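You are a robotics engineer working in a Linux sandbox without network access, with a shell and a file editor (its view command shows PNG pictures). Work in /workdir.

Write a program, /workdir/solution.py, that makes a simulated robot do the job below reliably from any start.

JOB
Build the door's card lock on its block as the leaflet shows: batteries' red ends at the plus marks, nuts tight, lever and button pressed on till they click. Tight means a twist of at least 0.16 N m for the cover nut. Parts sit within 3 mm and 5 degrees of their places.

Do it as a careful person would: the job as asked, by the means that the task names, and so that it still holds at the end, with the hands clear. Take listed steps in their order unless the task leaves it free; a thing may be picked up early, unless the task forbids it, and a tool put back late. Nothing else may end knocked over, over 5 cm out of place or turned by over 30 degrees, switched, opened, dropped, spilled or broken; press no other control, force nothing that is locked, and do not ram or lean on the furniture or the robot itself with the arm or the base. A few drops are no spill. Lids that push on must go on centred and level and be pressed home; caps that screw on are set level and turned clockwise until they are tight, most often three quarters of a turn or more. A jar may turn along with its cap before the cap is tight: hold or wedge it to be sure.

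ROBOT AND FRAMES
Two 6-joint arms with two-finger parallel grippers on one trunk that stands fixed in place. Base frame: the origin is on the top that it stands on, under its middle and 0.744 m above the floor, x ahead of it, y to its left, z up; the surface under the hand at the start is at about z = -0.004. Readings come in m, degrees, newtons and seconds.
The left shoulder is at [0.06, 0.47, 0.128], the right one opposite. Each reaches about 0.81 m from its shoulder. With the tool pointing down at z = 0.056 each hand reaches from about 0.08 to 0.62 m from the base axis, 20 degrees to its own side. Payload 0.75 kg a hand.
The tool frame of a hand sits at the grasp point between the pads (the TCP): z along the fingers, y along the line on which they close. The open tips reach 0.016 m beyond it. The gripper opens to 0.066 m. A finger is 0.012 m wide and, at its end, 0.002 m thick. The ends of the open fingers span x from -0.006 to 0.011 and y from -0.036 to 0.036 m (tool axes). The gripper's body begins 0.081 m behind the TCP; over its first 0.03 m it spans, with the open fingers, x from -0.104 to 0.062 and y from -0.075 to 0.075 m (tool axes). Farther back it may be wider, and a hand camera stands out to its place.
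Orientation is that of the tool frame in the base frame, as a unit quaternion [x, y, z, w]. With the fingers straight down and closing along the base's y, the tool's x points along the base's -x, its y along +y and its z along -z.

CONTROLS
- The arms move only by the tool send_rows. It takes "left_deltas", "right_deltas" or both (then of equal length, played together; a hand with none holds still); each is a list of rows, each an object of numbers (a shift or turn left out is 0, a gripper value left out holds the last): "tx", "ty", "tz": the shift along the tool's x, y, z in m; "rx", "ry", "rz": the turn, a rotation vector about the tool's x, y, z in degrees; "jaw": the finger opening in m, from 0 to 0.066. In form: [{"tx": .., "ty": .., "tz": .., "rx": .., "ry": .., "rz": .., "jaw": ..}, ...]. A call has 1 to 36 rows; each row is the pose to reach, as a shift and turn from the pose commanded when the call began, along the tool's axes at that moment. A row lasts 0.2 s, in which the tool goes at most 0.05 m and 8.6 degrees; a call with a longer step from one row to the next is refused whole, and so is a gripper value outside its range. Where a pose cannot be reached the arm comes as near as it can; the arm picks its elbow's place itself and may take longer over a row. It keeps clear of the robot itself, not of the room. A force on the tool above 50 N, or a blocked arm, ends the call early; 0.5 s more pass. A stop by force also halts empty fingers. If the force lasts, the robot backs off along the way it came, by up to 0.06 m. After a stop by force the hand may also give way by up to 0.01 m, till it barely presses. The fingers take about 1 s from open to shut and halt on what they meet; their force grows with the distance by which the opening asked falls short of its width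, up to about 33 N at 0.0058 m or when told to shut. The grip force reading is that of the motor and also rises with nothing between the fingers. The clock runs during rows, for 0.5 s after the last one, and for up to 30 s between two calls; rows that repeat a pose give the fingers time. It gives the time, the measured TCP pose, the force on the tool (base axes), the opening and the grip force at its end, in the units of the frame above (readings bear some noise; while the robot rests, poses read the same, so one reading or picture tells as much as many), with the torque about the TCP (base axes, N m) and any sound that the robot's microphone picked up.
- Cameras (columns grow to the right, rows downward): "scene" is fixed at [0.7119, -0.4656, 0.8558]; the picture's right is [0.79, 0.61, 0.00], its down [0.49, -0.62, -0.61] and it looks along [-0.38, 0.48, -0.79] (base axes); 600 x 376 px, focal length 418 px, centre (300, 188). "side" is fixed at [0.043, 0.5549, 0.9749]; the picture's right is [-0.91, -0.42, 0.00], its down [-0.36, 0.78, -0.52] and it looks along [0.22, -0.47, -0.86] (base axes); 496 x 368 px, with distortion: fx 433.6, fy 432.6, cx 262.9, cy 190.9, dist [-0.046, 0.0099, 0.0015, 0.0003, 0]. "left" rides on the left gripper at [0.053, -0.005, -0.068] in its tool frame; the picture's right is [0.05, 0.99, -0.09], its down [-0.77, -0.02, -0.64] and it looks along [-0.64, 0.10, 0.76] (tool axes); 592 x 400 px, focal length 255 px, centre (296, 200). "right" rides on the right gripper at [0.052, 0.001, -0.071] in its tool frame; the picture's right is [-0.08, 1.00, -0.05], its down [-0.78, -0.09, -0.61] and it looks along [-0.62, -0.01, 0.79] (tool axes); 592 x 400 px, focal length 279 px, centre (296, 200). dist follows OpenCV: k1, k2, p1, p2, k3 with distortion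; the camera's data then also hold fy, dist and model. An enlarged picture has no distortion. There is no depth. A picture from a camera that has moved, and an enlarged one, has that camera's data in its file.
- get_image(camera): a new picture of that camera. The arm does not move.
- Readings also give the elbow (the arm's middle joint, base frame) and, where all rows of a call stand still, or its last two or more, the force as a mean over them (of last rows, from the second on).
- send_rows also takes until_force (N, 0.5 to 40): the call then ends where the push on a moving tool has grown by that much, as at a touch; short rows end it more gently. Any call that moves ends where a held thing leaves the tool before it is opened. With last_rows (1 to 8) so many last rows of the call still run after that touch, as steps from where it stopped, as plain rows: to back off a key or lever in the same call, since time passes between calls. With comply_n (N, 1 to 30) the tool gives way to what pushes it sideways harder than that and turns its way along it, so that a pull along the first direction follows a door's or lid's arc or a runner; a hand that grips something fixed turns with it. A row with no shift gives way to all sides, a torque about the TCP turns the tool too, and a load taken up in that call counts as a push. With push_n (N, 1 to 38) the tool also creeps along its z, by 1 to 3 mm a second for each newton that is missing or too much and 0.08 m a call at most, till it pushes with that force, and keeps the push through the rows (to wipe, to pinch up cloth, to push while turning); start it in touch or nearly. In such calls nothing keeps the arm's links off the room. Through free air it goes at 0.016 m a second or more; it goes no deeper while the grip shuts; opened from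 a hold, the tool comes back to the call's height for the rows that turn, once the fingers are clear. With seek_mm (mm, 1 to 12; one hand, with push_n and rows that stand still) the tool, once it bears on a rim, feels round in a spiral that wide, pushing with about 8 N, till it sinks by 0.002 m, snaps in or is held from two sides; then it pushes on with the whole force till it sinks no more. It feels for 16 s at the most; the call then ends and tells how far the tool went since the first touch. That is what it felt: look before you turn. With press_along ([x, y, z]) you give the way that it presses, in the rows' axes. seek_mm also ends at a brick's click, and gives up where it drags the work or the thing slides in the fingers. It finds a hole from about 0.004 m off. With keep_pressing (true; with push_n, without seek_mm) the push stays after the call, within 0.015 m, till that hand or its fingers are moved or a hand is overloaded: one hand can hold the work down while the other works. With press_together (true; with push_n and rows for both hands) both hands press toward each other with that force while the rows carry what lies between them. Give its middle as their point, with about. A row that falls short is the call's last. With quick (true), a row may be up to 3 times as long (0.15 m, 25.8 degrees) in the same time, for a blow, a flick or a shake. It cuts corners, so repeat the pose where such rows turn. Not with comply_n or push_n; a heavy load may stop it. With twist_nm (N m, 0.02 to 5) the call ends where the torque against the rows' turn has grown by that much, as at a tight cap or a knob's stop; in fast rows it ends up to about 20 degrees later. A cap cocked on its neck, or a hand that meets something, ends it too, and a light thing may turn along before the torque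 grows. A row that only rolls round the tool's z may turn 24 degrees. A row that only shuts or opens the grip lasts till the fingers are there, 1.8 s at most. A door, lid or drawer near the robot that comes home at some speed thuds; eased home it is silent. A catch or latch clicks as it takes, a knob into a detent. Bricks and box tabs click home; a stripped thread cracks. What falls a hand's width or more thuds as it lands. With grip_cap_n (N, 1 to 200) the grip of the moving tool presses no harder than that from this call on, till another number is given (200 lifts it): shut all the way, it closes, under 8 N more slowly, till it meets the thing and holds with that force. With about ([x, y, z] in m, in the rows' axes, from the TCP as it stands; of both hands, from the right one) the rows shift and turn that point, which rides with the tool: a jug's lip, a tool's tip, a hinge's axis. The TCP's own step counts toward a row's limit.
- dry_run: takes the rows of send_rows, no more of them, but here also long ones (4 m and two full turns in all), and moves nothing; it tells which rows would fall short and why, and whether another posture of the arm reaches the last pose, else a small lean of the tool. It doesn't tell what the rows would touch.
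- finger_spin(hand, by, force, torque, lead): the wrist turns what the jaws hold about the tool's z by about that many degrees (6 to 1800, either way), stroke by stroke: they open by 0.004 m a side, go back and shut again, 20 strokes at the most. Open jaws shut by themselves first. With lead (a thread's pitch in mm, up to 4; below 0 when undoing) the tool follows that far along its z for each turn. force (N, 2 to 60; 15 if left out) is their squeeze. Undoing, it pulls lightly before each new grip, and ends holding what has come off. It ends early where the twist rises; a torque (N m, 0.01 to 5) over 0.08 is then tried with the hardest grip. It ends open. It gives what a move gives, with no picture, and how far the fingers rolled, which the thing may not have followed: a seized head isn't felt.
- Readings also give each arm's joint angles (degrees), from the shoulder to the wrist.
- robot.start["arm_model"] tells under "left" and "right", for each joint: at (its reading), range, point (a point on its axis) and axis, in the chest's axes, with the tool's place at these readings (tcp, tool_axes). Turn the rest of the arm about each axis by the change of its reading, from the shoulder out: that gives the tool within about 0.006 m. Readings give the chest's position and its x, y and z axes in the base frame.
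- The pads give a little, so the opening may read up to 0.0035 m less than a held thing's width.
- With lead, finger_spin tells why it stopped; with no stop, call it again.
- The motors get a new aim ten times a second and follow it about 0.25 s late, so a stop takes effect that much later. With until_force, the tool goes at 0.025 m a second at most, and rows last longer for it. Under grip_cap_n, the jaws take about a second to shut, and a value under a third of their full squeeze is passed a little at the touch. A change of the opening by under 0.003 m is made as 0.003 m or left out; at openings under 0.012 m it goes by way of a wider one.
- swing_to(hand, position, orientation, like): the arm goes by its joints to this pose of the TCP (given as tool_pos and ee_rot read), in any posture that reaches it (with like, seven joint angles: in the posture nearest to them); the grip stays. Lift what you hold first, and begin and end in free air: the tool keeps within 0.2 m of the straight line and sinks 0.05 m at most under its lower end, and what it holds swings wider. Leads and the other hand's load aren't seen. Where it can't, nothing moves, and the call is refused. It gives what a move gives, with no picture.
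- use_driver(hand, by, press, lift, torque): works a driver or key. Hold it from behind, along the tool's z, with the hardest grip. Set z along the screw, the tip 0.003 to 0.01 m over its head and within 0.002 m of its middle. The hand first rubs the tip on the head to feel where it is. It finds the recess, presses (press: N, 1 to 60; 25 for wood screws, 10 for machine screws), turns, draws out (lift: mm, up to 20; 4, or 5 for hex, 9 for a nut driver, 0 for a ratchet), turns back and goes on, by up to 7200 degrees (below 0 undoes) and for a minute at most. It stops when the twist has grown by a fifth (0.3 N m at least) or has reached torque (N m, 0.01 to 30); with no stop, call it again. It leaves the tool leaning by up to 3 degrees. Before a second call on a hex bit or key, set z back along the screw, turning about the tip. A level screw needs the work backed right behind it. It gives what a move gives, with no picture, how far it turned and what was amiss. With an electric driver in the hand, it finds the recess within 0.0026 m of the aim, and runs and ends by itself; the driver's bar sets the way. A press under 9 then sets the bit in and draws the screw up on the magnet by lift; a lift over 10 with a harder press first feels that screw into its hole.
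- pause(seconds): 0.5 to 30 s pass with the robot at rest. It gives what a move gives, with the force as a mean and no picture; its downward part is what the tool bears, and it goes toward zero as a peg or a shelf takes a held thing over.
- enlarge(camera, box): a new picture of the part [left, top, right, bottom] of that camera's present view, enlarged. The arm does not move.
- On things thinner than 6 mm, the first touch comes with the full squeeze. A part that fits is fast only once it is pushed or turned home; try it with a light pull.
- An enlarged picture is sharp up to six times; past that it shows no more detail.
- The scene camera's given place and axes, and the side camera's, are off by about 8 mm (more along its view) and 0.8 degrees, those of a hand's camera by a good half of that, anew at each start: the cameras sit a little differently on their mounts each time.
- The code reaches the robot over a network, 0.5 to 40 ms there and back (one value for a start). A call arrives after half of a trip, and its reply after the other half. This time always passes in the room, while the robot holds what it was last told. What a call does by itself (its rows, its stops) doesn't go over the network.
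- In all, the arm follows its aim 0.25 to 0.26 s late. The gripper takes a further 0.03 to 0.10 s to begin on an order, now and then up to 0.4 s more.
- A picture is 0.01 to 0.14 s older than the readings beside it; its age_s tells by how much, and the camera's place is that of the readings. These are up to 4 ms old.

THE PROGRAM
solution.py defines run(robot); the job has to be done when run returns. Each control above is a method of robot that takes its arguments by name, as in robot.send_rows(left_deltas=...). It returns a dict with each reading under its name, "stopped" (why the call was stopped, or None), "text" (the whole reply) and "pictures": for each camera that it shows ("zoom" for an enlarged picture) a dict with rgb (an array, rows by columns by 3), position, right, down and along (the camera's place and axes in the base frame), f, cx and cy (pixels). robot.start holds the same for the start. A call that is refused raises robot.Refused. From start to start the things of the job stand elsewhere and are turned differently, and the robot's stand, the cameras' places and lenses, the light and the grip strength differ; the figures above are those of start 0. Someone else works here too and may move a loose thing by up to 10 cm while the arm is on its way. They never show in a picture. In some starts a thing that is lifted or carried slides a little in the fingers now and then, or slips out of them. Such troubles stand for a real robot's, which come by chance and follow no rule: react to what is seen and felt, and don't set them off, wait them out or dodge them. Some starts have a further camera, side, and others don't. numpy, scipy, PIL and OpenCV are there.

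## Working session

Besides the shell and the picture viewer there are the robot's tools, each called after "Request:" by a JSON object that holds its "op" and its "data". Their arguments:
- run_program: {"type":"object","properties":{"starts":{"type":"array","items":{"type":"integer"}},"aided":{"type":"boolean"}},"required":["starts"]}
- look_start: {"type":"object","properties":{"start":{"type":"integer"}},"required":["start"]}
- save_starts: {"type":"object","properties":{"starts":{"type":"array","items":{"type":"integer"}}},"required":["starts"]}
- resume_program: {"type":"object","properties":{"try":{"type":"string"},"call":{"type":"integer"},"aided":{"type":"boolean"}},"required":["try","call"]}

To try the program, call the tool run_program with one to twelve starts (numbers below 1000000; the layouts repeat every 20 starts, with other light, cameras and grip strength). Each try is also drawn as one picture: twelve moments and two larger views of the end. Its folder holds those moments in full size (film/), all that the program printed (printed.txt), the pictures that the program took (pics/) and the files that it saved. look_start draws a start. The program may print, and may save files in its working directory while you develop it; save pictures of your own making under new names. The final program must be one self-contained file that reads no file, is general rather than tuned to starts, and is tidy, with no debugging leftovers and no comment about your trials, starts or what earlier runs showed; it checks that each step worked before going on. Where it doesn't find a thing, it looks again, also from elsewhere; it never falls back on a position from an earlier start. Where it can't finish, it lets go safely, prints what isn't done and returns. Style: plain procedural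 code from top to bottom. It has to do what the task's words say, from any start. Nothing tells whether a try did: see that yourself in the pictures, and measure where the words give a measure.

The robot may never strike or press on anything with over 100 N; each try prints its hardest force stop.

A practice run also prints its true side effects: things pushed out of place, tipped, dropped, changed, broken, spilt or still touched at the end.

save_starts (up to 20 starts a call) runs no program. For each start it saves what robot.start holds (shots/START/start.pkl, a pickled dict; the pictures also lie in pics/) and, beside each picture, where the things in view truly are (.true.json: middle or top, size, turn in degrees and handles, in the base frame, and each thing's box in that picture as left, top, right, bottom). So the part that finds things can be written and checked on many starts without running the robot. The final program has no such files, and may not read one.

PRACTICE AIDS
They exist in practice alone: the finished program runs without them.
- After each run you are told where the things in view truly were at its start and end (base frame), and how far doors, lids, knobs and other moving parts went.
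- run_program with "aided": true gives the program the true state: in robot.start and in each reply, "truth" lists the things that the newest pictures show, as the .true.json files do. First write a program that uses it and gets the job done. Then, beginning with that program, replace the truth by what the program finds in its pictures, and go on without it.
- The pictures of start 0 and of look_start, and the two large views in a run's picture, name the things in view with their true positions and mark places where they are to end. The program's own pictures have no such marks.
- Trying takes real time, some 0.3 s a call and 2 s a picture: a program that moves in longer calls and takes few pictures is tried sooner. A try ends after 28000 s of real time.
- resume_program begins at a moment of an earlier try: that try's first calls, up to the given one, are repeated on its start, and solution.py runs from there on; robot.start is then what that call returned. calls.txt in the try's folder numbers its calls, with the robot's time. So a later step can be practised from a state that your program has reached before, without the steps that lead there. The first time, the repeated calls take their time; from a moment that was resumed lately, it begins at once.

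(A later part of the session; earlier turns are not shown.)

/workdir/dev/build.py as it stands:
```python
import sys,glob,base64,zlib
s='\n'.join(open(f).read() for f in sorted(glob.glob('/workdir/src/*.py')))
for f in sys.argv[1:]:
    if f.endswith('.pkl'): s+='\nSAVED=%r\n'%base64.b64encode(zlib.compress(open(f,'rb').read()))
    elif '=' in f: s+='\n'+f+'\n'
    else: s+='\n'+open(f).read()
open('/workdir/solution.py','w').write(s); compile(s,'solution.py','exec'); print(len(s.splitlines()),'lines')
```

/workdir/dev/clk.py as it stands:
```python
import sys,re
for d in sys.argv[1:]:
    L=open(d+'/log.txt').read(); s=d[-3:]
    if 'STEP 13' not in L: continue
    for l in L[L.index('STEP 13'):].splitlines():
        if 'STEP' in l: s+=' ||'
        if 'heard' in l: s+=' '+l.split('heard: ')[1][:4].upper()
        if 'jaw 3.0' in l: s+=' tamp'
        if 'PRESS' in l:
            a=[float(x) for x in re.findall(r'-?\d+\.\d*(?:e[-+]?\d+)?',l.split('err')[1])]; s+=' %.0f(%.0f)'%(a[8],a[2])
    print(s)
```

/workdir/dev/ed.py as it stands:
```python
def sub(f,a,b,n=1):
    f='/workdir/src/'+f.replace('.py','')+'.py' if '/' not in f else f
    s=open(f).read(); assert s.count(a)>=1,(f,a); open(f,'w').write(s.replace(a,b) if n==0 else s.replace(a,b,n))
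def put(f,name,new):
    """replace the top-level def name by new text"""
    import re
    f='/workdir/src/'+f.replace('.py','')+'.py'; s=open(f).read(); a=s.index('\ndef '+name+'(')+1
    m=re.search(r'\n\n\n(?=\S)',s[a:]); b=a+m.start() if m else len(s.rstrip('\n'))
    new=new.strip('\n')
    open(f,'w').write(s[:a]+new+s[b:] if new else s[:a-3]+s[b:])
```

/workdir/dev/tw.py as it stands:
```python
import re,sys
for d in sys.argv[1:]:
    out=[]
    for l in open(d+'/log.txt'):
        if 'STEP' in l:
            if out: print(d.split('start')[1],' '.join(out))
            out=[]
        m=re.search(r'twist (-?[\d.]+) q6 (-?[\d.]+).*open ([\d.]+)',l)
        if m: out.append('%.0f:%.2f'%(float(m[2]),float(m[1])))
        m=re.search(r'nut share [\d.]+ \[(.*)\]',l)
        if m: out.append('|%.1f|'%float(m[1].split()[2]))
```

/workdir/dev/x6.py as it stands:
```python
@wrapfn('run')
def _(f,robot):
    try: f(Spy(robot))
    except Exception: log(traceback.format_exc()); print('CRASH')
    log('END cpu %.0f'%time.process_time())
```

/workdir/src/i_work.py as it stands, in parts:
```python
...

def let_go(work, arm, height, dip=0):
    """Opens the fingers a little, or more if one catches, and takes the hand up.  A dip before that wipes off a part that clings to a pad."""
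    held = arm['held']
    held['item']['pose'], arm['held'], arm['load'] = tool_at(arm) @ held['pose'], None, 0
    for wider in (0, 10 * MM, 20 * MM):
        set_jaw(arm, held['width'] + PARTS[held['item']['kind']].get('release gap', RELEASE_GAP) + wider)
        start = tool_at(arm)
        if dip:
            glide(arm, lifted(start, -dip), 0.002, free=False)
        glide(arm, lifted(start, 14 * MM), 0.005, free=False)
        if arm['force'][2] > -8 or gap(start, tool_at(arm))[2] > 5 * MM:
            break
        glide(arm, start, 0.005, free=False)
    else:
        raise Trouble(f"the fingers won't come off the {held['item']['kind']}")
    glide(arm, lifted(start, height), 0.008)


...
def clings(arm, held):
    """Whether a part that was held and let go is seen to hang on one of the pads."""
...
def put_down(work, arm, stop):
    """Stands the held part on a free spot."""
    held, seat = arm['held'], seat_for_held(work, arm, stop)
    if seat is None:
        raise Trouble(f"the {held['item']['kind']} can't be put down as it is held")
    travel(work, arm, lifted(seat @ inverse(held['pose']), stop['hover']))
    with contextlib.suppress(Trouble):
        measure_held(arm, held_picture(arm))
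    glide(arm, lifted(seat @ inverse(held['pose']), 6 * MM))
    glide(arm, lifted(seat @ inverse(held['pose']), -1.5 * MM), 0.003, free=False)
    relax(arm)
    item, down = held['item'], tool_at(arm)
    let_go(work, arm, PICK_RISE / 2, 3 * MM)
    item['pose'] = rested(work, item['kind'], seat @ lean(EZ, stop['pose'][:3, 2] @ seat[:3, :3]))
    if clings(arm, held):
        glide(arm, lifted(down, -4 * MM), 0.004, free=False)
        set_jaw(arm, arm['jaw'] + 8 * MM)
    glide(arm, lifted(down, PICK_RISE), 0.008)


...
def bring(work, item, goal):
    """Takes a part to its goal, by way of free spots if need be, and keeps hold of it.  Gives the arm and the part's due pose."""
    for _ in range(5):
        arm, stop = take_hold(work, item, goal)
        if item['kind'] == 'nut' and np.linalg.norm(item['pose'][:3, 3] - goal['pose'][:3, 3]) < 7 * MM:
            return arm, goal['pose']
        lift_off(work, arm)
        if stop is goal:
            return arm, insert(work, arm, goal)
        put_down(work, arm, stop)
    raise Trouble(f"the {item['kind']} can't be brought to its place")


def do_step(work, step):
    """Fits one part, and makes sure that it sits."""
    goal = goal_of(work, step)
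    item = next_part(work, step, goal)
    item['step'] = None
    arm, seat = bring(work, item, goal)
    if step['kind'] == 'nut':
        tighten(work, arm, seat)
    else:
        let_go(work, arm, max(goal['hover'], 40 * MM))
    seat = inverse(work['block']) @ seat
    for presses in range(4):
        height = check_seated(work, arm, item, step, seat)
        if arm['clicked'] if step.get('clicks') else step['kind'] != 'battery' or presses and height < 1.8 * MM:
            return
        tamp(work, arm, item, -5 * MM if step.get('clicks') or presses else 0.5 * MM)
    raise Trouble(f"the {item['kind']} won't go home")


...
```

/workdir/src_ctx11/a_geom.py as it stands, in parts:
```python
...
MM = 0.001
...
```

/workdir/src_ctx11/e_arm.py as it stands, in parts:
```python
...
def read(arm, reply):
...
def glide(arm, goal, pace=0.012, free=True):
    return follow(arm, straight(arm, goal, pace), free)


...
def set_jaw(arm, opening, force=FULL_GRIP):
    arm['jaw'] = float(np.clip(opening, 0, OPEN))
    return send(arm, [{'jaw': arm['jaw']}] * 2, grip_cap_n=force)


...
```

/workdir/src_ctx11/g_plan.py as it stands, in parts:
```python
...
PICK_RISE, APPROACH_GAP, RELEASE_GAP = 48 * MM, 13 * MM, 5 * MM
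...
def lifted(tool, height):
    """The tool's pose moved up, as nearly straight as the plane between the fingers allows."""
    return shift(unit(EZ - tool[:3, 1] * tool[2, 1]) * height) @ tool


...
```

Request:
{"op": "resume_program", "data": {"try": "043_start110", "call": 606}}

```text
start 110: the program ran to its end; ended at 1017 s after 7 calls; force stops 0; side effects: none; picture: runs/048_start110/film.png
truly, at the start (base frame, m): square spindle middle [0.473, 0.269, 0.044], turned 165.0 degrees; spring cassette middle [0.485, 0.414, 0.016], turned -139.0 degrees; clutch wheel middle [0.369, 0.249, 0.016], turned -95.0 degrees; bolt bush middle [0.184, 0.269, 0.005], turned -51.0 degrees; lock motor middle [0.297, 0.278, 0.02], turned -139.0 degrees; reader circuit middle [0.383, 0.426, 0.015], turned -147.0 degrees; battery holder middle [0.48, -0.377, 0.014], turned 57.0 degrees; lock battery middle [0.288, -0.271, 0.017], turned -128.0 degrees; lock battery middle [0.506, -0.218, 0.017], turned 22.0 degrees; lock battery middle [0.419, -0.24, 0.017], turned -39.0 degrees; lock cover middle [0.304, 0.045, 0.031], turned -77.0 degrees; cover nut middle [0.355, -0.176, 0.018], turned -74.0 degrees; cover nut middle [0.31, -0.328, 0.018], turned -51.0 degrees; bolt button middle [0.36, -0.312, 0.021], turned -105.0 degrees; lock lever middle [0.243, 0.301, 0.028], turned -178.0 degrees; lock block middle [0.433, 0.027, 0.052], turned -88.0 degrees
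truly, at the end (base frame, m): square spindle middle [0.431, 0.082, 0.07], turned 2.0 degrees; lock cover middle [0.434, 0.028, 0.075], turned -88.0 degrees; cover nut middle [0.225, 0.0, 0.018], turned -149.0 degrees; cover nut middle [0.439, -0.109, 0.093], turned 97.0 degrees; bolt button middle [0.36, -0.312, 0.021], turned -105.0 degrees; lock lever middle [0.244, 0.301, 0.028], turned -178.0 degrees; door lock work board middle [0.373, 0.025, 0.015], turned -88.0 degrees; lock block middle [0.433, 0.027, 0.052], turned -88.0 degrees; card lock leaflet middle [0.651, 0.036, 0.131], turned -87.0 degrees
none [0. 0. 0.] [-1.7 -2.  -2.3] True
d3 t 1014.9 open 24.6 [ 0.1  -0.62 -2.65  0.37 -0.14 -0.01]
3 [ 0.1  -0.62 -2.65] [0.5 2.4 3.7] False
```

```bash
cd /workdir && cat > /tmp/e.py <<'EOF'
exec(open('/workdir/dev/ed.py').read())
sub('i_work','''def let_go(work, arm, height, dip=0):
    """Opens the fingers a little, or more if one catches, and takes the hand up.  A dip before that wipes off a part that clings to a pad."""''','''def let_go(arm, height):
    """Opens the fingers a little, or more if one catches, and takes the hand up."""''')
sub('i_work','''        if dip:
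            glide(arm, lifted(start, -dip), 0.002, free=False)
''','')
sub('i_work','let_go(work, arm, max(','let_go(arm, max(')
sub('i_work','''    let_go(work, arm, PICK_RISE / 2, 3 * MM)
''','''    let_go(arm, 16 * MM)
''')
sub('i_work','''    if clings(arm, held):
        glide(arm, lifted(down, -4 * MM), 0.004, free=False)
        set_jaw(arm, arm['jaw'] + 8 * MM)
''','''    for _ in range(5):
        if not clings(arm, held):
            break
        glide(arm, lifted(down, -3 * MM), 0.004, free=False)
        set_jaw(arm, arm['jaw'] + 3 * MM)
        glide(arm, lifted(down, 16 * MM), 0.005, free=False)
''')
sub('i_work','"""Stands the held part on a free spot."""','"""Stands the held part on a free spot.  One that clings to a pad is wiped off against the ground."""')
EOF
python3 /tmp/e.py; python3 dev/build.py; python3 dev/tw.py runs/043_* | tail -26; python3 dev/clk.py runs/043_* | cut -c1-220
```

```text
2143 lines
108 |33.0| |32.2| |31.4| |30.8| |30.1| |29.4| 159:0.19 |28.8| -162:0.22 -160:0.26
108 |33.7| |33.0| |32.3| |31.9| |30.9| |30.4| |29.5| 77:0.16 72:0.24 69:0.28
110 |31.6| |30.9| |30.4| 16:0.04 |29.6| |28.9| |28.1| 104:0.20 107:0.22 110:0.28
111 |33.5| |32.8| |32.2| |31.4| |30.9| |30.1| 82:0.20 85:0.21 88:0.27
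111 |33.5| |32.7| |31.9| |31.2| |30.5| -137:0.05 |29.9| -70:0.06 |29.1| 92:0.10 84:0.18 80:0.24 77:0.19 73:0.20 70:0.17 66:0.17 61:0.20 58:0.23 55:0.23 53:0.27
112 |32.8| |32.2| |31.4| |30.7| 161:0.06 |30.1| |29.3| |28.5| -93:0.13 -87:0.15 -83:0.19 -80:0.22 -77:0.24
112 |33.5| |32.8| |32.2| |31.2| |30.7| |30.0| |29.1| 76:0.23 74:0.39
113 |33.7| |33.0| |32.2| |31.8| |31.2| |30.0| |29.6| -85:0.11 -77:0.09 -67:0.13 -60:0.19 -57:0.23 -54:0.23 -51:0.29
113 |33.1| |32.3| |32.2| |30.9| |30.1| |29.5| |28.9| 93:0.14 88:0.22 86:0.26
114 |32.9| |32.4| |31.6| |30.9| |30.3| |29.3| |28.6| -128:0.07 -74:0.14 -67:0.20 -63:0.20 -60:0.27
114 |32.9| |32.5| |31.5| |31.0| |30.1| |29.7| -61:0.03 -132:0.14 -138:0.19 -141:0.18 -144:0.20 -147:0.23 -150:0.21 -153:0.18 -156:0.22 -159:0.22 |28.9| 162:0.21 159:0.24
115 |33.1| |32.0| |31.7| |30.8| |30.0| |29.3| |28.5| -92:0.16 -88:0.22 -85:0.23 -82:0.31
115 |33.4| |32.7| |31.9| |31.2| |30.3| |29.6| |29.0| 94:0.19 90:0.17 86:0.22 84:0.27
117 |33.6| |33.0| |32.1| |31.5| |30.7| |30.0| 160:0.14 |29.4| -159:0.16 -154:0.28
117 |33.5| |33.2| |32.2| |31.4| |30.8| |30.0| |29.4| 74:0.18 70:0.20 66:0.24 63:0.28
118 |33.5| |32.8| |31.9| |31.5| |30.7| |30.0| -69:0.10 |29.0| -92:0.11 -84:0.13 -76:0.13 -70:0.21 -66:0.26
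118 |33.5| |32.8| |32.0| |31.4| |30.6| |29.9| |29.2| 93:0.13 86:0.18 82:0.17 77:0.14 57:0.29
119 |32.4| |31.6| |30.8| |30.1| |29.5| |28.7| |28.1| -92:0.12 -85:0.19 -81:0.24 -78:0.27
119 |34.5| |34.0| |33.0| |32.5| |31.7| |31.2| |30.2| 57:0.45
120 |33.4| |32.7| |31.9| |31.2| |30.6| |29.7| 90:0.20 93:0.24 96:0.32
120 |33.2| |32.5| -161:0.07 |31.7| |30.8| -78:0.06 |30.4| -21:0.07 |29.5| 84:0.08 -158:0.13 |28.7| 159:0.18 156:0.18 153:0.24
124 |32.7| |32.2| |31.4| |30.6| |30.0| |29.0| |28.8| -75:0.23 -72:0.28
124 |34.1| |33.6| |32.8| |31.9| |31.3| |30.5| |29.8| 92:0.08 65:0.50
108 || 7(0) SNAP 17(-1) 5(0) || 12(1) SNAP 16(0) 7(0)
111 || 11(1) 18(1) SNAP 24(-1) 9(0) || 10(1) 20(1) SNAP 25(-0) 4(0)
112 || 9(1) SNAP 22(-1) 11(0) || 8(2) SNAP 14(1) 12(1)
113 || 12(-0) SNAP 19(-1) 12(0) || 14(1) 18(1) 25(1) SNAP 31(-2) 13(0)
114 || 9(-2) SNAP 15(-0) 4(-0) || 8(2) 19(2) 23(-6) tamp 16(1) 24(1) SNAP 34(-0) 12(0)
115 || 11(-1) 16(-0) 24(-0) tamp 13(0) 22(0) SNAP 34(-1) 4(0) || 6(2) 16(1) SNAP 23(0) 12(0)
117 || 11(-2) 17(-1) SNAP 26(-0) -0(0) || SNAP 14(0) 13(0)
118 || 4(-2) SNAP 22(-1) 13(0) || || 13(1) SNAP 14(0) -1(0)
119 || 8(-0) 15(-0) 24(-0) tamp 18(1) 22(0) SNAP 33(-0) 8(0) || 11(1) SNAP 16(0) 4(0)
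120 || 8(0) SNAP 21(-1) 12(0) || 14(1) 21(1) SNAP 28(-1) 12(1)
124 || SNAP 10(-0) 7(0) || 9(3) 19(3) 25(3) 41(2) || 7(2) SNAP 18(0) 4(0)
```

```bash
cd /workdir && grep -l crack runs/04*/log.txt; python3 dev/build.py dev/hooks.py dev/x6.py ATTEMPTS=6
```

```text
2282 lines
```

Request:
{"op": "run_program", "data": {"starts": [121,122,123,126,128,130,131,132,133,134,135,136]}}

```text
start 121: the program ran to its end; ended at 1389 s after 817 calls; force stops 0; side effects: none; picture: runs/049_start121/film.png
truly, at the start (base frame, m): square spindle middle [0.451, 0.321, 0.042], turned 107.0 degrees; spring cassette middle [0.513, 0.464, 0.012], turned 121.0 degrees; clutch wheel middle [0.294, 0.283, 0.014], turned -170.0 degrees; bolt bush middle [0.441, 0.482, 0.003], turned -70.0 degrees; lock motor middle [0.182, 0.155, 0.018], turned -21.0 degrees; reader circuit middle [0.312, 0.426, 0.016], turned 65.0 degrees; battery holder middle [0.465, -0.264, 0.015], turned 29.0 degrees; lock battery middle [0.424, -0.212, 0.015], turned -168.0 degrees; lock battery middle [0.378, -0.17, 0.015], turned 96.0 degrees; lock battery middle [0.19, -0.141, 0.015], turned 34.0 degrees; lock cover middle [0.26, 0.078, 0.029], turned 92.0 degrees; cover nut middle [0.284, -0.213, 0.016], turned 179.0 degrees; cover nut middle [0.314, -0.337, 0.005], turned -169.0 degrees; bolt button middle [0.379, -0.275, 0.019], turned -173.0 degrees; lock lever middle [0.226, 0.348, 0.026], turned 179.0 degrees; lock block middle [0.398, 0.081, 0.05], turned -91.0 degrees
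truly, at the end (base frame, m): square spindle middle [0.399, 0.136, 0.068], turned -1.0 degrees; spring cassette middle [0.399, 0.136, 0.06], turned 89.0 degrees; clutch wheel middle [0.399, 0.136, 0.072], turned -93.0 degrees; bolt bush middle [0.4, 0.183, 0.06], turned -104.0 degrees; lock motor middle [0.399, 0.093, 0.064], turned 89.0 degrees; reader circuit middle [0.398, 0.058, 0.062], turned -91.0 degrees; battery holder middle [0.397, -0.006, 0.061], turned -90.0 degrees; lock battery middle [0.415, -0.006, 0.064], turned -90.0 degrees; lock battery middle [0.398, -0.005, 0.064], turned 90.0 degrees; lock cover middle [0.399, 0.082, 0.073], turned -91.0 degrees; cover nut middle [0.4, 0.218, 0.091], turned 107.0 degrees; cover nut middle [0.397, -0.054, 0.091], turned -84.0 degrees; bolt button middle [0.4, 0.184, 0.095], turned 92.0 degrees; lock lever middle [0.36, 0.137, 0.101], turned -91.0 degrees; lock block middle [0.399, 0.082, 0.05], turned -91.0 degrees; door lock work board middle [0.339, 0.082, 0.013], turned -91.0 degrees
The lock is built.

start 122: the program ran to its end; ended at 626 s after 549 calls; force stops 0; side effects: none; picture: runs/049_start122/film.png
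truly, at the start (base frame, m): square spindle middle [0.431, 0.19, 0.038], turned -87.0 degrees; spring cassette middle [0.281, 0.296, 0.01], turned -85.0 degrees; clutch wheel middle [0.314, 0.163, 0.01], turned 20.0 degrees; bolt bush middle [0.364, 0.32, 0.01], turned -162.0 degrees; lock motor middle [0.291, 0.226, 0.014], turned -49.0 degrees; reader circuit middle [0.475, 0.291, 0.012], turned -127.0 degrees; battery holder middle [0.458, -0.395, 0.011], turned -132.0 degrees; lock battery middle [0.224, -0.371, 0.011], turned -169.0 degrees; lock battery middle [0.37, -0.332, 0.011], turned 3.0 degrees; lock battery middle [0.259, -0.241, 0.011], turned 20.0 degrees; lock cover middle [0.255, -0.065, 0.025], turned 94.0 degrees; cover nut middle [0.288, -0.302, 0.012], turned 133.0 degrees; cover nut middle [0.342, -0.408, 0.012], turned -128.0 degrees; bolt button middle [0.373, -0.39, 0.015], turned 91.0 degrees; lock lever middle [0.19, 0.175, 0.016], turned 31.0 degrees; lock block middle [0.4, -0.054, 0.046], turned -86.0 degrees
truly, at the end (base frame, m): square spindle middle [0.396, 0.001, 0.064], turned 94.0 degrees; spring cassette middle [0.396, 0.002, 0.056], turned -86.0 degrees; clutch wheel middle [0.314, 0.163, 0.01], turned 20.0 degrees; bolt bush middle [0.364, 0.32, 0.01], turned -162.0 degrees; lock motor middle [0.291, 0.226, 0.014], turned -49.0 degrees; reader circuit middle [0.475, 0.291, 0.012], turned -127.0 degrees; battery holder middle [0.458, -0.395, 0.011], turned -132.0 degrees; lock battery middle [0.224, -0.372, 0.011], turned -169.0 degrees; lock battery middle [0.37, -0.333, 0.011], turned 3.0 degrees; lock battery middle [0.26, -0.242, 0.011], turned 20.0 degrees; lock cover middle [0.255, -0.065, 0.025], turned 94.0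 degrees; cover nut middle [0.288, -0.302, 0.012], turned 133.0 degrees; cover nut middle [0.342, -0.408, 0.012], turned -128.0 degrees; bolt button middle [0.373, -0.39, 0.015], turned 91.0 degrees; lock lever middle [0.19, 0.175, 0.016], turned 31.0 degrees; lock block middle [0.4, -0.054, 0.046], turned -86.0 degrees
Once more: no bush was found.
Once more: no bush was found.
Once more: no bush was found.
Once more: no bush was found.
Once more: no bush was found.
Stopped because no bush was found.  Not fitted: bush, wheel, motor, circuit, holder, battery, battery, battery, cover, nut, nut, lever, button.

start 123: the program ran to its end; ended at 1377 s after 808 calls; force stops 0; side effects: none; picture: runs/049_start123/film.png
truly, at the start (base frame, m): square spindle middle [0.491, 0.265, 0.042], turned -142.0 degrees; spring cassette middle [0.468, 0.403, 0.014], turned -66.0 degrees; clutch wheel middle [0.439, 0.253, 0.014], turned -142.0 degrees; bolt bush middle [0.391, 0.447, 0.004], turned 37.0 degrees; lock motor middle [0.226, 0.204, 0.019], turned -9.0 degrees; reader circuit middle [0.376, 0.368, 0.017], turned 168.0 degrees; battery holder middle [0.253, -0.353, 0.012], turned -5.0 degrees; lock battery middle [0.451, -0.208, 0.015], turned 24.0 degrees; lock battery middle [0.166, -0.178, 0.015], turned 93.0 degrees; lock battery middle [0.244, -0.137, 0.015], turned 105.0 degrees; lock cover middle [0.269, 0.05, 0.029], turned 83.0 degrees; cover nut middle [0.244, -0.203, 0.017], turned 76.0 degrees; cover nut middle [0.284, -0.276, 0.017], turned 143.0 degrees; bolt button middle [0.376, -0.252, 0.02], turned 48.0 degrees; lock lever middle [0.24, 0.322, 0.018], turned -109.0 degrees; lock block middle [0.413, 0.032, 0.05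], turned -97.0 degrees
truly, at the end (base frame, m): square spindle middle [0.419, 0.087, 0.068], turned -8.0 degrees; spring cassette middle [0.419, 0.087, 0.06], turned -97.0 degrees; clutch wheel middle [0.419, 0.087, 0.072], turned -9.0 degrees; bolt bush middle [0.426, 0.134, 0.061], turned 11.0 degrees; lock motor middle [0.414, 0.044, 0.065], turned 83.0 degrees; reader circuit middle [0.41, 0.008, 0.063], turned -97.0 degrees; battery holder middle [0.403, -0.053, 0.062], turned -97.0 degrees; lock battery middle [0.421, -0.055, 0.064], turned -97.0 degrees; lock battery middle [0.403, -0.052, 0.064], turned 84.0 degrees; lock battery middle [0.385, -0.05, 0.064], turned -97.0 degrees; lock cover middle [0.412, 0.034, 0.073], turned -97.0 degrees; cover nut middle [0.429, 0.168, 0.091], turned 153.0 degrees; cover nut middle [0.396, -0.102, 0.091], turned 46.0 degrees; bolt button middle [0.425, 0.134, 0.095], turned -51.0 degrees; lock lever middle [0.38, 0.092, 0.101], turned -97.0 degrees; door lock work board middle [0.353, 0.04, 0.014], turned -97.0 degrees
The lock is built.

start 126: the program ran to its end; ended at 1418 s after 881 calls; force stops 0; side effects: none; picture: runs/049_start126/film.png
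truly, at the start (base frame, m): square spindle middle [0.424, 0.245, 0.042], turned -22.0 degrees; spring cassette middle [0.488, 0.381, 0.014], turned -26.0 degrees; clutch wheel middle [0.15, 0.048, 0.014], turned -68.0 degrees; bolt bush middle [0.411, 0.391, 0.015], turned -125.0 degrees; lock motor middle [0.267, 0.221, 0.019], turned 160.0 degrees; reader circuit middle [0.323, 0.359, 0.017], turned -38.0 degrees; battery holder middle [0.352, -0.417, 0.01], turned -30.0 degrees; lock battery middle [0.129, -0.179, 0.015], turned 122.0 degrees; lock battery middle [0.474, -0.33, 0.004], turned 20.0 degrees; lock battery middle [0.281, -0.265, 0.015], turned 146.0 degrees; lock cover middle [0.213, 0.019, 0.029], turned 86.0 degrees; cover nut middle [0.188, -0.226, 0.017], turned -101.0 degrees; cover nut middle [0.135, -0.304, 0.017], turned -46.0 degrees; bolt button middle [0.237, -0.404, 0.01], turned -35.0 degrees; lock lever middle [0.185, 0.314, 0.021], turned 60.0 degrees; lock block middle [0.358, 0.009, 0.051], turned -94.0 degrees
truly, at the end (base frame, m): square spindle middle [0.361, 0.065, 0.068], turned -95.0 degrees; spring cassette middle [0.361, 0.064, 0.06], turned -5.0 degrees; clutch wheel middle [0.361, 0.064, 0.072], turned -5.0 degrees; bolt bush middle [0.365, 0.111, 0.061], turned -179.0 degrees; lock motor middle [0.358, 0.021, 0.065], turned 86.0 degrees; reader circuit middle [0.355, -0.015, 0.063], turned -94.0 degrees; battery holder middle [0.35, -0.077, 0.062], turned -94.0 degrees; lock battery middle [0.368, -0.078, 0.064], turned -95.0 degrees; lock battery middle [0.351, -0.077, 0.064], turned 86.0 degrees; lock cover middle [0.358, 0.009, 0.073], turned -95.0 degrees; cover nut middle [0.368, 0.145, 0.092], turned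 30.0 degrees; cover nut middle [0.346, -0.126, 0.092], turned -151.0 degrees; bolt button middle [0.365, 0.111, 0.095], turned -28.0 degrees; lock lever middle [0.322, 0.068, 0.102], turned -95.0 degrees
Once more: the button slipped out of the fingers.
The lock is built.

start 128: the program ran to its end; ended at 1517 s after 863 calls; force stops 0; side effects: none; picture: runs/049_start128/film.png
truly, at the start (base frame, m): square spindle middle [0.452, 0.278, 0.038], turned -93.0 degrees; spring cassette middle [0.496, 0.417, 0.01], turned -135.0 degrees; clutch wheel middle [0.276, 0.306, 0.01], turned 127.0 degrees; bolt bush middle [0.182, 0.243, 0.01], turned -139.0 degrees; lock motor middle [0.177, 0.183, 0.014], turned -111.0 degrees; reader circuit middle [0.408, 0.379, 0.012], turned -123.0 degrees; battery holder middle [0.393, -0.294, 0.011], turned -117.0 degrees; lock battery middle [0.474, -0.269, 0.011], turned -104.0 degrees; lock battery middle [0.206, -0.153, 0.011], turned 49.0 degrees; lock battery middle [0.409, -0.197, 0.011], turned -67.0 degrees; lock cover middle [0.26, 0.036, 0.025], turned 86.0 degrees; cover nut middle [0.296, -0.219, 0.012], turned -41.0 degrees; cover nut middle [0.299, -0.279, 0.012], turned 153.0 degrees; bolt button middle [0.309, -0.371, 0.004], turned 34.0 degrees; lock lever middle [0.229, 0.313, 0.022], turned 177.0 degrees; lock block middle [0.391, 0.041, 0.046], turned -93.0 degrees
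truly, at the end (base frame, m): square spindle middle [0.393, 0.096, 0.064], turned 176.0 degrees; spring cassette middle [0.393, 0.096, 0.056], turned 87.0 degrees; clutch wheel middle [0.393, 0.096, 0.068], turned 175.0 degrees; bolt bush middle [0.395, 0.143, 0.056], turned -36.0 degrees; lock motor middle [0.391, 0.053, 0.06], turned -93.0 degrees; reader circuit middle [0.388, 0.017, 0.058], turned -93.0 degrees; battery holder middle [0.386, -0.045, 0.057], turned -93.0 degrees; lock battery middle [0.404, -0.047, 0.06], turned -93.0 degrees; lock battery middle [0.369, -0.044, 0.06], turned -93.0 degrees; lock battery middle [0.386, -0.045, 0.06], turned 87.0 degrees; lock cover middle [0.391, 0.04, 0.069], turned -93.0 degrees; cover nut middle [0.397, 0.177, 0.087], turned 57.0 degrees; cover nut middle [0.383, -0.095, 0.087], turned 59.0 degrees; bolt button middle [0.395, 0.143, 0.091], turned -60.0 degrees; lock lever middle [0.354, 0.098, 0.097], turned -93.0 degrees; door lock work board middle [0.331, 0.044, 0.009], turned -93.0 degrees
Once more: the wheel won't go into its place.
The lock is built.

start 130: the program ran to its end; ended at 1405 s after 824 calls; force stops 0; side effects: none; picture: runs/049_start130/film.png
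truly, at the start (base frame, m): square spindle middle [0.473, 0.269, 0.044], turned 165.0 degrees; spring cassette middle [0.485, 0.414, 0.016], turned -139.0 degrees; clutch wheel middle [0.369, 0.249, 0.016], turned -95.0 degrees; bolt bush middle [0.184, 0.269, 0.005], turned -51.0 degrees; lock motor middle [0.297, 0.278, 0.02], turned -139.0 degrees; reader circuit middle [0.383, 0.426, 0.015], turned -147.0 degrees; battery holder middle [0.48, -0.377, 0.014], turned 57.0 degrees; lock battery middle [0.288, -0.271, 0.017], turned -128.0 degrees; lock battery middle [0.506, -0.218, 0.017], turned 22.0 degrees; lock battery middle [0.419, -0.24, 0.017], turned -39.0 degrees; lock cover middle [0.304, 0.045, 0.031], turned -77.0 degrees; cover nut middle [0.355, -0.176, 0.018], turned -74.0 degrees; cover nut middle [0.31, -0.328, 0.018], turned -51.0 degrees; bolt button middle [0.36, -0.312, 0.021], turned -105.0 degrees; lock lever middle [0.243, 0.301, 0.028], turned -178.0 degrees; lock block middle [0.433, 0.027, 0.052], turned -88.0 degrees
truly, at the end (base frame, m): square spindle middle [0.431, 0.082, 0.07], turned 2.0 degrees; spring cassette middle [0.431, 0.082, 0.062], turned -89.0 degrees; clutch wheel middle [0.431, 0.082, 0.074], turned 0.0 degrees; bolt bush middle [0.429, 0.129, 0.062], turned -140.0 degrees; lock motor middle [0.431, 0.039, 0.066], turned -88.0 degrees; reader circuit middle [0.433, 0.002, 0.064], turned -88.0 degrees; battery holder middle [0.435, -0.059, 0.063], turned -89.0 degrees; lock battery middle [0.453, -0.059, 0.066], turned -89.0 degrees; lock battery middle [0.418, -0.059, 0.066], turned -89.0 degrees; lock battery middle [0.436, -0.059, 0.066], turned 91.0 degrees; lock cover middle [0.433, 0.026, 0.075],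 turned -88.0 degrees; cover nut middle [0.428, 0.163, 0.093], turned -68.0 degrees; cover nut middle [0.437, -0.109, 0.093], turned 127.0 degrees; bolt button middle [0.429, 0.129, 0.097], turned 167.0 degrees; lock lever middle [0.391, 0.081, 0.103], turned -88.0 degrees
The lock is built.

start 131: the program ran to its end; ended at 1456 s after 829 calls; force stops 0; side effects: none; picture: runs/049_start131/film.png
truly, at the start (base frame, m): square spindle middle [0.488, 0.298, 0.039], turned 14.0 degrees; spring cassette middle [0.539, 0.332, 0.011], turned 100.0 degrees; clutch wheel middle [0.421, 0.44, 0.011], turned 124.0 degrees; bolt bush middle [0.541, 0.406, 0.012], turned 62.0 degrees; lock motor middle [0.301, 0.315, 0.016], turned 85.0 degrees; reader circuit middle [0.48, 0.431, 0.014], turned -128.0 degrees; battery holder middle [0.401, -0.358, 0.007], turned 15.0 degrees; lock battery middle [0.504, -0.225, 0.012], turned 55.0 degrees; lock battery middle [0.403, -0.182, 0.012], turned -94.0 degrees; lock battery middle [0.34, -0.139, 0.012], turned 13.0 degrees; lock cover middle [0.261, 0.106, 0.026], turned -96.0 degrees; cover nut middle [0.256, -0.143, 0.014], turned 22.0 degrees; cover nut middle [0.314, -0.294, 0.014], turned -2.0 degrees; bolt button middle [0.36, -0.235, 0.017], turned -46.0 degrees; lock lever middle [0.224, 0.312, 0.009], turned 126.0 degrees; lock block middle [0.421, 0.063, 0.048], turned -94.0 degrees
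truly, at the end (base frame, m): square spindle middle [0.424, 0.117, 0.065], turned -94.0 degrees; spring cassette middle [0.424, 0.118, 0.057], turned 176.0 degrees; clutch wheel middle [0.423, 0.117, 0.069], turned 85.0 degrees; bolt bush middle [0.427, 0.164, 0.058], turned 168.0 degrees; lock motor middle [0.42, 0.075, 0.062], turned 85.0 degrees; reader circuit middle [0.418, 0.038, 0.06], turned -94.0 degrees; battery holder middle [0.412, -0.025, 0.059], turned -95.0 degrees; lock battery middle [0.43, -0.025, 0.061], turned -95.0 degrees; lock battery middle [0.413, -0.024, 0.063], turned 85.0 degrees; lock battery middle [0.395, -0.024, 0.061], turned -95.0 degrees; lock cover middle [0.419, 0.062, 0.07], turned -95.0 degrees; cover nut middle [0.43, 0.198, 0.089], turned -63.0 degrees; cover nut middle [0.408, -0.073, 0.089], turned 73.0 degrees; bolt button middle [0.427, 0.164, 0.092], turned -138.0 degrees; lock lever middle [0.384, 0.121, 0.098], turned -94.0 degrees; door lock work board middle [0.361, 0.067, 0.011], turned -94.0 degrees
Once more: the nut is not where it was.
The lock is built.

start 132: the program ran to its end; ended at 1318 s after 935 calls; force stops 0; side effects: none; picture: runs/049_start132/film.png
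truly, at the start (base frame, m): square spindle middle [0.374, 0.203, 0.039], turned -44.0 degrees; spring cassette middle [0.405, 0.326, 0.011], turned -124.0 degrees; clutch wheel middle [0.334, 0.25, 0.011], turned -116.0 degrees; bolt bush middle [0.221, -0.388, 0.011], turned -90.0 degrees; lock motor middle [0.286, 0.219, 0.015], turned -114.0 degrees; reader circuit middle [0.251, 0.346, 0.009], turned 118.0 degrees; battery holder middle [0.47, -0.353, 0.012], turned -50.0 degrees; lock battery middle [0.473, -0.244, 0.012], turned 98.0 degrees; lock battery middle [0.161, -0.211, 0.012], turned -59.0 degrees; lock battery middle [0.148, -0.093, 0.012], turned -51.0 degrees; lock cover middle [0.228, -0.067, 0.026], turned 87.0 degrees; cover nut middle [0.251, -0.28, 0.013], turned 85.0 degrees; cover nut middle [0.189, 0.308, 0.013], turned -93.0 degrees; bolt button middle [0.33, -0.472, 0.005], turned -120.0 degrees; lock lever middle [0.161, 0.175, 0.017], turned -156.0 degrees; lock block middle [0.363, -0.053, 0.047], turned -86.0 degrees
truly, at the end (base frame, m): square spindle middle [0.359, 0.003, 0.065], turned -175.0 degrees; spring cassette middle [0.359, 0.003, 0.057], turned 95.0 degrees; clutch wheel middle [0.358, 0.003, 0.069], turned -175.0 degrees; bolt bush middle [0.355, 0.05, 0.057], turned -130.0 degrees; lock motor middle [0.361, -0.04, 0.061], turned -86.0 degrees; reader circuit middle [0.364, -0.076, 0.059], turned -86.0 degrees; battery holder middle [0.369, -0.139, 0.058], turned -86.0 degrees; lock battery middle [0.387, -0.138, 0.061], turned -86.0 degrees; lock battery middle [0.369, -0.138, 0.061], turned 94.0 degrees; lock battery middle [0.351, -0.139, 0.063], turned -86.0 degrees; lock cover middle [0.363, -0.052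, 0.07], turned -86.0 degrees; cover nut middle [0.372, -0.188, 0.088], turned 93.0 degrees; cover nut middle [0.353, 0.084, 0.088], turned -179.0 degrees; bolt button middle [0.355, 0.05, 0.092], turned -86.0 degrees; lock lever middle [0.319, -0.001, 0.098], turned -84.0 degrees; lock block middle [0.362, -0.052, 0.047], turned -86.0 degrees
Once more: the wheel is not where it was.
The lock is built.

start 133: the program ran to its end; ended at 1513 s after 914 calls; force stops 0; side effects: none; picture: runs/049_start133/film.png
truly, at the start (base frame, m): square spindle middle [0.501, 0.265, 0.043], turned -169.0 degrees; spring cassette middle [0.273, 0.42, 0.015], turned 1.0 degrees; clutch wheel middle [0.453, 0.289, 0.015], turned 86.0 degrees; bolt bush middle [0.483, 0.404, 0.016], turned -114.0 degrees; lock motor middle [0.547, 0.274, 0.02], turned 100.0 degrees; reader circuit middle [0.348, 0.428, 0.018], turned 21.0 degrees; battery holder middle [0.432, -0.335, 0.017], turned -163.0 degrees; lock battery middle [0.334, -0.215, 0.016], turned -173.0 degrees; lock battery middle [0.193, -0.134, 0.016], turned 170.0 degrees; lock battery middle [0.241, -0.183, 0.016], turned 85.0 degrees; lock cover middle [0.23, 0.044, 0.03], turned -100.0 degrees; cover nut middle [0.254, -0.241, 0.018], turned -90.0 degrees; cover nut middle [0.285, -0.275, 0.018], turned -106.0 degrees; bolt button middle [0.337, -0.32, 0.021], turned 169.0 degrees; lock lever middle [0.262, 0.331, 0.022], turned 96.0 degrees; lock block middle [0.424, 0.032, 0.052], turned -97.0 degrees
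truly, at the end (base frame, m): square spindle middle [0.43, 0.087, 0.069], turned -97.0 degrees; spring cassette middle [0.43, 0.087, 0.061], turned -7.0 degrees; clutch wheel middle [0.43, 0.088, 0.073], turned 173.0 degrees; bolt bush middle [0.435, 0.134, 0.062], turned 148.0 degrees; lock motor middle [0.424, 0.044, 0.066], turned 82.0 degrees; reader circuit middle [0.42, 0.009, 0.064], turned -96.0 degrees; battery holder middle [0.413, -0.053, 0.063], turned -97.0 degrees; lock battery middle [0.431, -0.054, 0.065], turned -97.0 degrees; lock battery middle [0.395, -0.05, 0.066], turned -98.0 degrees; lock battery middle [0.413, -0.053, 0.065], turned 82.0 degrees; lock cover middle [0.423, 0.032, 0.074], turned -97.0 degrees; cover nut middle [0.44, 0.168, 0.093], turned 172.0 degrees; cover nut middle [0.406, -0.102, 0.093], turned 100.0 degrees; bolt button middle [0.436, 0.134, 0.096], turned 44.0 degrees; lock lever middle [0.391, 0.092, 0.103], turned -97.0 degrees; door lock work board middle [0.364, 0.039, 0.015], turned -97.0 degrees
Once more: the wheel has moved.
Once more: the wheel is not where it was.
The lock is built.

start 134: the program ran to its end; ended at 1634 s after 1044 calls; force stops 0; side effects: none; picture: runs/049_start134/film.png
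truly, at the start (base frame, m): square spindle middle [0.425, 0.211, 0.043], turned 152.0 degrees; spring cassette middle [0.23, 0.324, 0.015], turned 159.0 degrees; clutch wheel middle [0.426, 0.275, 0.015], turned 61.0 degrees; bolt bush middle [0.468, 0.299, 0.016], turned -50.0 degrees; lock motor middle [0.328, 0.148, 0.02], turned 110.0 degrees; reader circuit middle [0.398, 0.325, 0.018], turned -97.0 degrees; battery holder middle [0.454, -0.479, 0.006], turned -13.0 degrees; lock battery middle [0.524, -0.315, 0.015], turned 174.0 degrees; lock battery middle [0.222, -0.305, 0.016], turned 92.0 degrees; lock battery middle [0.183, -0.166, 0.016], turned -66.0 degrees; lock cover middle [0.245, -0.045, 0.03], turned -89.0 degrees; cover nut middle [0.271, -0.342, 0.018], turned 93.0 degrees; cover nut middle [0.354, -0.423, 0.018], turned -81.0 degrees; bolt button middle [0.378, -0.469, 0.01], turned -155.0 degrees; lock lever middle [0.186, 0.158, 0.019], turned -77.0 degrees; lock block middle [0.397, -0.053, 0.052], turned -86.0 degrees
truly, at the end (base frame, m): square spindle middle [0.394, 0.001, 0.069], turned 4.0 degrees; spring cassette middle [0.394, 0.001, 0.061], turned 4.0 degrees; clutch wheel middle [0.394, 0.001, 0.073], turned -86.0 degrees; bolt bush middle [0.391, 0.048, 0.062], turned -1.0 degrees; lock motor middle [0.397, -0.042, 0.066], turned 94.0 degrees; reader circuit middle [0.4, -0.078, 0.064], turned -87.0 degrees; battery holder middle [0.404, -0.141, 0.063], turned -87.0 degrees; lock battery middle [0.422, -0.14, 0.065], turned -87.0 degrees; lock battery middle [0.404, -0.141, 0.065], turned 93.0 degrees; lock battery middle [0.386, -0.141, 0.065], turned -86.0 degrees; lock cover middle [0.398, -0.054, 0.074], turned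 -87.0 degrees; cover nut middle [0.389, 0.082, 0.093], turned -23.0 degrees; cover nut middle [0.406, -0.189, 0.093], turned -53.0 degrees; bolt button middle [0.378, -0.469, 0.01], turned -155.0 degrees; lock lever middle [0.355, -0.001, 0.103], turned -87.0 degrees; lock block middle [0.398, -0.054, 0.052], turned -86.0 degrees
Once more: the spindle has moved.
Once more: the nut is not where it was.
Once more: the lever can't be put in as it is held.
Once more: the lever won't go home.
Once more: the lever is not where it was.
Once more: no lever was found.
Once more: no lever was found.
Stopped because no lever was found.  Not fitted: lever, button.

start 135: the program ran to its end; ended at 1354 s after 825 calls; force stops 0; side effects: none; picture: runs/049_start135/film.png
truly, at the start (base frame, m): square spindle middle [0.425, 0.21, 0.038], turned -91.0 degrees; spring cassette middle [0.396, 0.268, 0.01], turned 136.0 degrees; clutch wheel middle [0.3, 0.091, 0.01], turned 67.0 degrees; bolt bush middle [0.292, 0.322, 0.01], turned -175.0 degrees; lock motor middle [0.221, 0.138, 0.014], turned 175.0 degrees; reader circuit middle [0.416, 0.345, 0.012], turned 177.0 degrees; battery holder middle [0.335, -0.453, 0.007], turned -41.0 degrees; lock battery middle [0.47, -0.273, 0.011], turned -85.0 degrees; lock battery middle [0.42, -0.278, 0.011], turned -85.0 degrees; lock battery middle [0.508, -0.223, 0.011], turned 86.0 degrees; lock cover middle [0.239, -0.079, 0.025], turned 85.0 degrees; cover nut middle [0.29, -0.282, 0.012], turned 130.0 degrees; cover nut middle [0.253, -0.415, 0.012], turned 67.0 degrees; bolt button middle [0.324, -0.339, 0.015], turned 28.0 degrees; lock lever middle [0.168, 0.24, 0.022], turned 164.0 degrees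; lock block middle [0.398, -0.034, 0.046], turned -85.0 degrees
truly, at the end (base frame, m): square spindle middle [0.393, 0.021, 0.064], turned 93.0 degrees; spring cassette middle [0.393, 0.021, 0.056], turned -176.0 degrees; clutch wheel middle [0.393, 0.021, 0.068], turned -177.0 degrees; bolt bush middle [0.389, 0.067, 0.056], turned -113.0 degrees; lock motor middle [0.398, -0.022, 0.06], turned -85.0 degrees; reader circuit middle [0.401, -0.058, 0.058], turned -85.0 degrees; battery holder middle [0.406, -0.122, 0.057], turned -85.0 degrees; lock battery middle [0.405, -0.122, 0.06], turned 95.0 degrees; lock battery middle [0.424, -0.121, 0.06], turned -85.0 degrees; lock battery middle [0.388, -0.124, 0.06], turned -84.0 degrees; lock cover middle [0.399, -0.033, 0.069], turned -85.0 degrees; cover nut middle [0.386, 0.101, 0.087], turned 143.0 degrees; cover nut middle [0.411, -0.17, 0.087], turned -159.0 degrees; bolt button middle [0.389, 0.067, 0.091], turned -8.0 degrees; lock lever middle [0.354, 0.017, 0.097], turned -85.0 degrees; door lock work board middle [0.339, -0.04, 0.009], turned -85.0 degrees
The lock is built.

start 136: the program ran to its end; ended at 1451 s after 987 calls; force stops 0; side effects: none; picture: runs/049_start136/film.png
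truly, at the start (base frame, m): square spindle middle [0.449, 0.232, 0.042], turned 71.0 degrees; spring cassette middle [0.503, 0.346, 0.014], turned 79.0 degrees; clutch wheel middle [0.364, 0.203, 0.014], turned -143.0 degrees; bolt bush middle [0.23, -0.354, 0.015], turned 113.0 degrees; lock motor middle [0.321, 0.267, 0.019], turned 152.0 degrees; reader circuit middle [0.167, 0.094, 0.015], turned 17.0 degrees; battery holder middle [0.37, -0.424, 0.011], turned -160.0 degrees; lock battery middle [0.543, -0.252, 0.004], turned -36.0 degrees; lock battery middle [0.48, -0.237, 0.015], turned -97.0 degrees; lock battery middle [0.233, -0.27, 0.015], turned -159.0 degrees; lock cover middle [0.251, 0.014, 0.029], turned 90.0 degrees; cover nut middle [0.287, -0.17, 0.017], turned -44.0 degrees; cover nut middle [0.295, 0.341, 0.017], turned -87.0 degrees; bolt button middle [0.324, -0.355, 0.02], turned -178.0 degrees; lock lever middle [0.246, 0.296, 0.026], turned -172.0 degrees; lock block middle [0.396, -0.007, 0.05], turned -91.0 degrees
truly, at the end (base frame, m): square spindle middle [0.396, 0.048, 0.068], turned 88.0 degrees; spring cassette middle [0.396, 0.048, 0.06], turned -1.0 degrees; clutch wheel middle [0.397, 0.048, 0.072], turned -3.0 degrees; bolt bush middle [0.397, 0.095, 0.061], turned 65.0 degrees; lock motor middle [0.395, 0.006, 0.065], turned -91.0 degrees; reader circuit middle [0.395, -0.031, 0.063], turned -91.0 degrees; battery holder middle [0.395, -0.093, 0.062], turned -91.0 degrees; lock battery middle [0.377, -0.093, 0.067], turned -91.0 degrees; lock battery middle [0.395, -0.093, 0.064], turned 89.0 degrees; lock battery middle [0.413, -0.094, 0.065], turned -91.0 degrees; lock cover middle [0.396, -0.008, 0.073], turned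 -91.0 degrees; cover nut middle [0.394, -0.143, 0.091], turned 114.0 degrees; cover nut middle [0.397, 0.129, 0.091], turned 128.0 degrees; bolt button middle [0.397, 0.095, 0.095], turned 89.0 degrees; lock lever middle [0.357, 0.049, 0.101], turned -91.0 degrees
Once more: the wheel is not where it was.
Once more: the button can't be pressed.
The lock is built.
```

```bash
cd /workdir; for s in 131 132 136; do echo == $s; awk '/STEP 7/,/STEP 10/' runs/049_start$s/log.txt | grep "PRESS\|SEATED\|STEP" | sed -E 's/ +/ /g; s/\[ /[/g; s/^\[([0-9]+) [0-9]+s\]/\1/; s/([0-9]\.[0-9])[0-9]( |\])/\1\2/g' | awk '{ if ($2=="PRESS") printf " P%s:%s/%s", $3,$7,$NF; else if ($2=="SEATED") printf " [%s z %s ry %s]",$1,$11,$13; else printf "\n"}'; done; echo; grep "FOUND" runs/049_start122/log.txt | head -2 | cut -c1-700
```

```text
== 131

 [282 z 8.8 ry 0.4] P8:2.9/16.7] P16:-0.2/26.1] [296 z 1.8 ry -0.4] P8:-0.4/17.2] P16:-0.3/21.6] P23:-0.4/] [308 z 0.1 ry -0.1]
 P2:-0.3/8.9] [335 z 7.8 ry -0.4] P8:5.2/18.4] P16:1.8/23.5] P23:0.4/31.1] [350 z 0.0 ry 0.0]
 P2:2.0/3.5] [378 z 7.0 ry -0.0] P8:5.2/17.7] P16:2.7/25.9] P23:-0.7/33.8] [390 z -0.1 ry 0.1]
== 132

 [426 z 8.4 ry -0.1] P8:-0.5/16.2] [437 z 0. ry -0.1]
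 [461 z 9.0 ry -0.3] P8:-0.9/14.8] [471 z -0.0 ry -0.2]
 P2:0.0/6.3] [495 z 7.3 ry -0.8] P8:0.1/15.3] [505 z 0.8 ry -2.0]
== 136

 [392 z 7.8 ry 0.1] P8:0.4/15.6] [402 z 0.0 ry 0.1]
 [425 z 8.2 ry 0.2] P8:2.1/19.3] P16:-2.3/24.1] [437 z 0.0 ry 0.0]
 P2:2.3/7.9] [547 z 0.0 ry 0.0] P8:6.2/23.1] P16:5.4/26.2] P23:5.2/35.5] P29:4.9/46.2] [561 z 1.9 ry -0.2] P8:5.2/25.6] P16:4.9/30.3] P23:4.6/37.8] P29:4.5/47.2] [574 z 0.0 ry 0.0]

[90 180s] FOUND 16 views cpu 43 spindle 1.00 [430 186  36] t1; cassette 0.67 [278 294   9] t2; bush NONE; wheel 0.60 [311 160   8] t1; motor 0.61 [288 223  13] t2; circuit 0.58 [473 288  11] t0; holder 0.47 [ 455 -399   10] t0; battery 0.57 [ 221 -374    9] t0; battery 0.49 [ 367 -335    9] t0; battery 0.42 [ 256 -244    9] t0; cover 0.66 [253 -68  24] t0; nut 0.33 [ 285 -305   11] t1; nut 0.25 [ 337 -411   11] t1; lever 0.45 [187 172  14] t13; button 0.30 [360 315  14] t179
[288 333s] FOUND 16 views cpu 3 bush NONE
```

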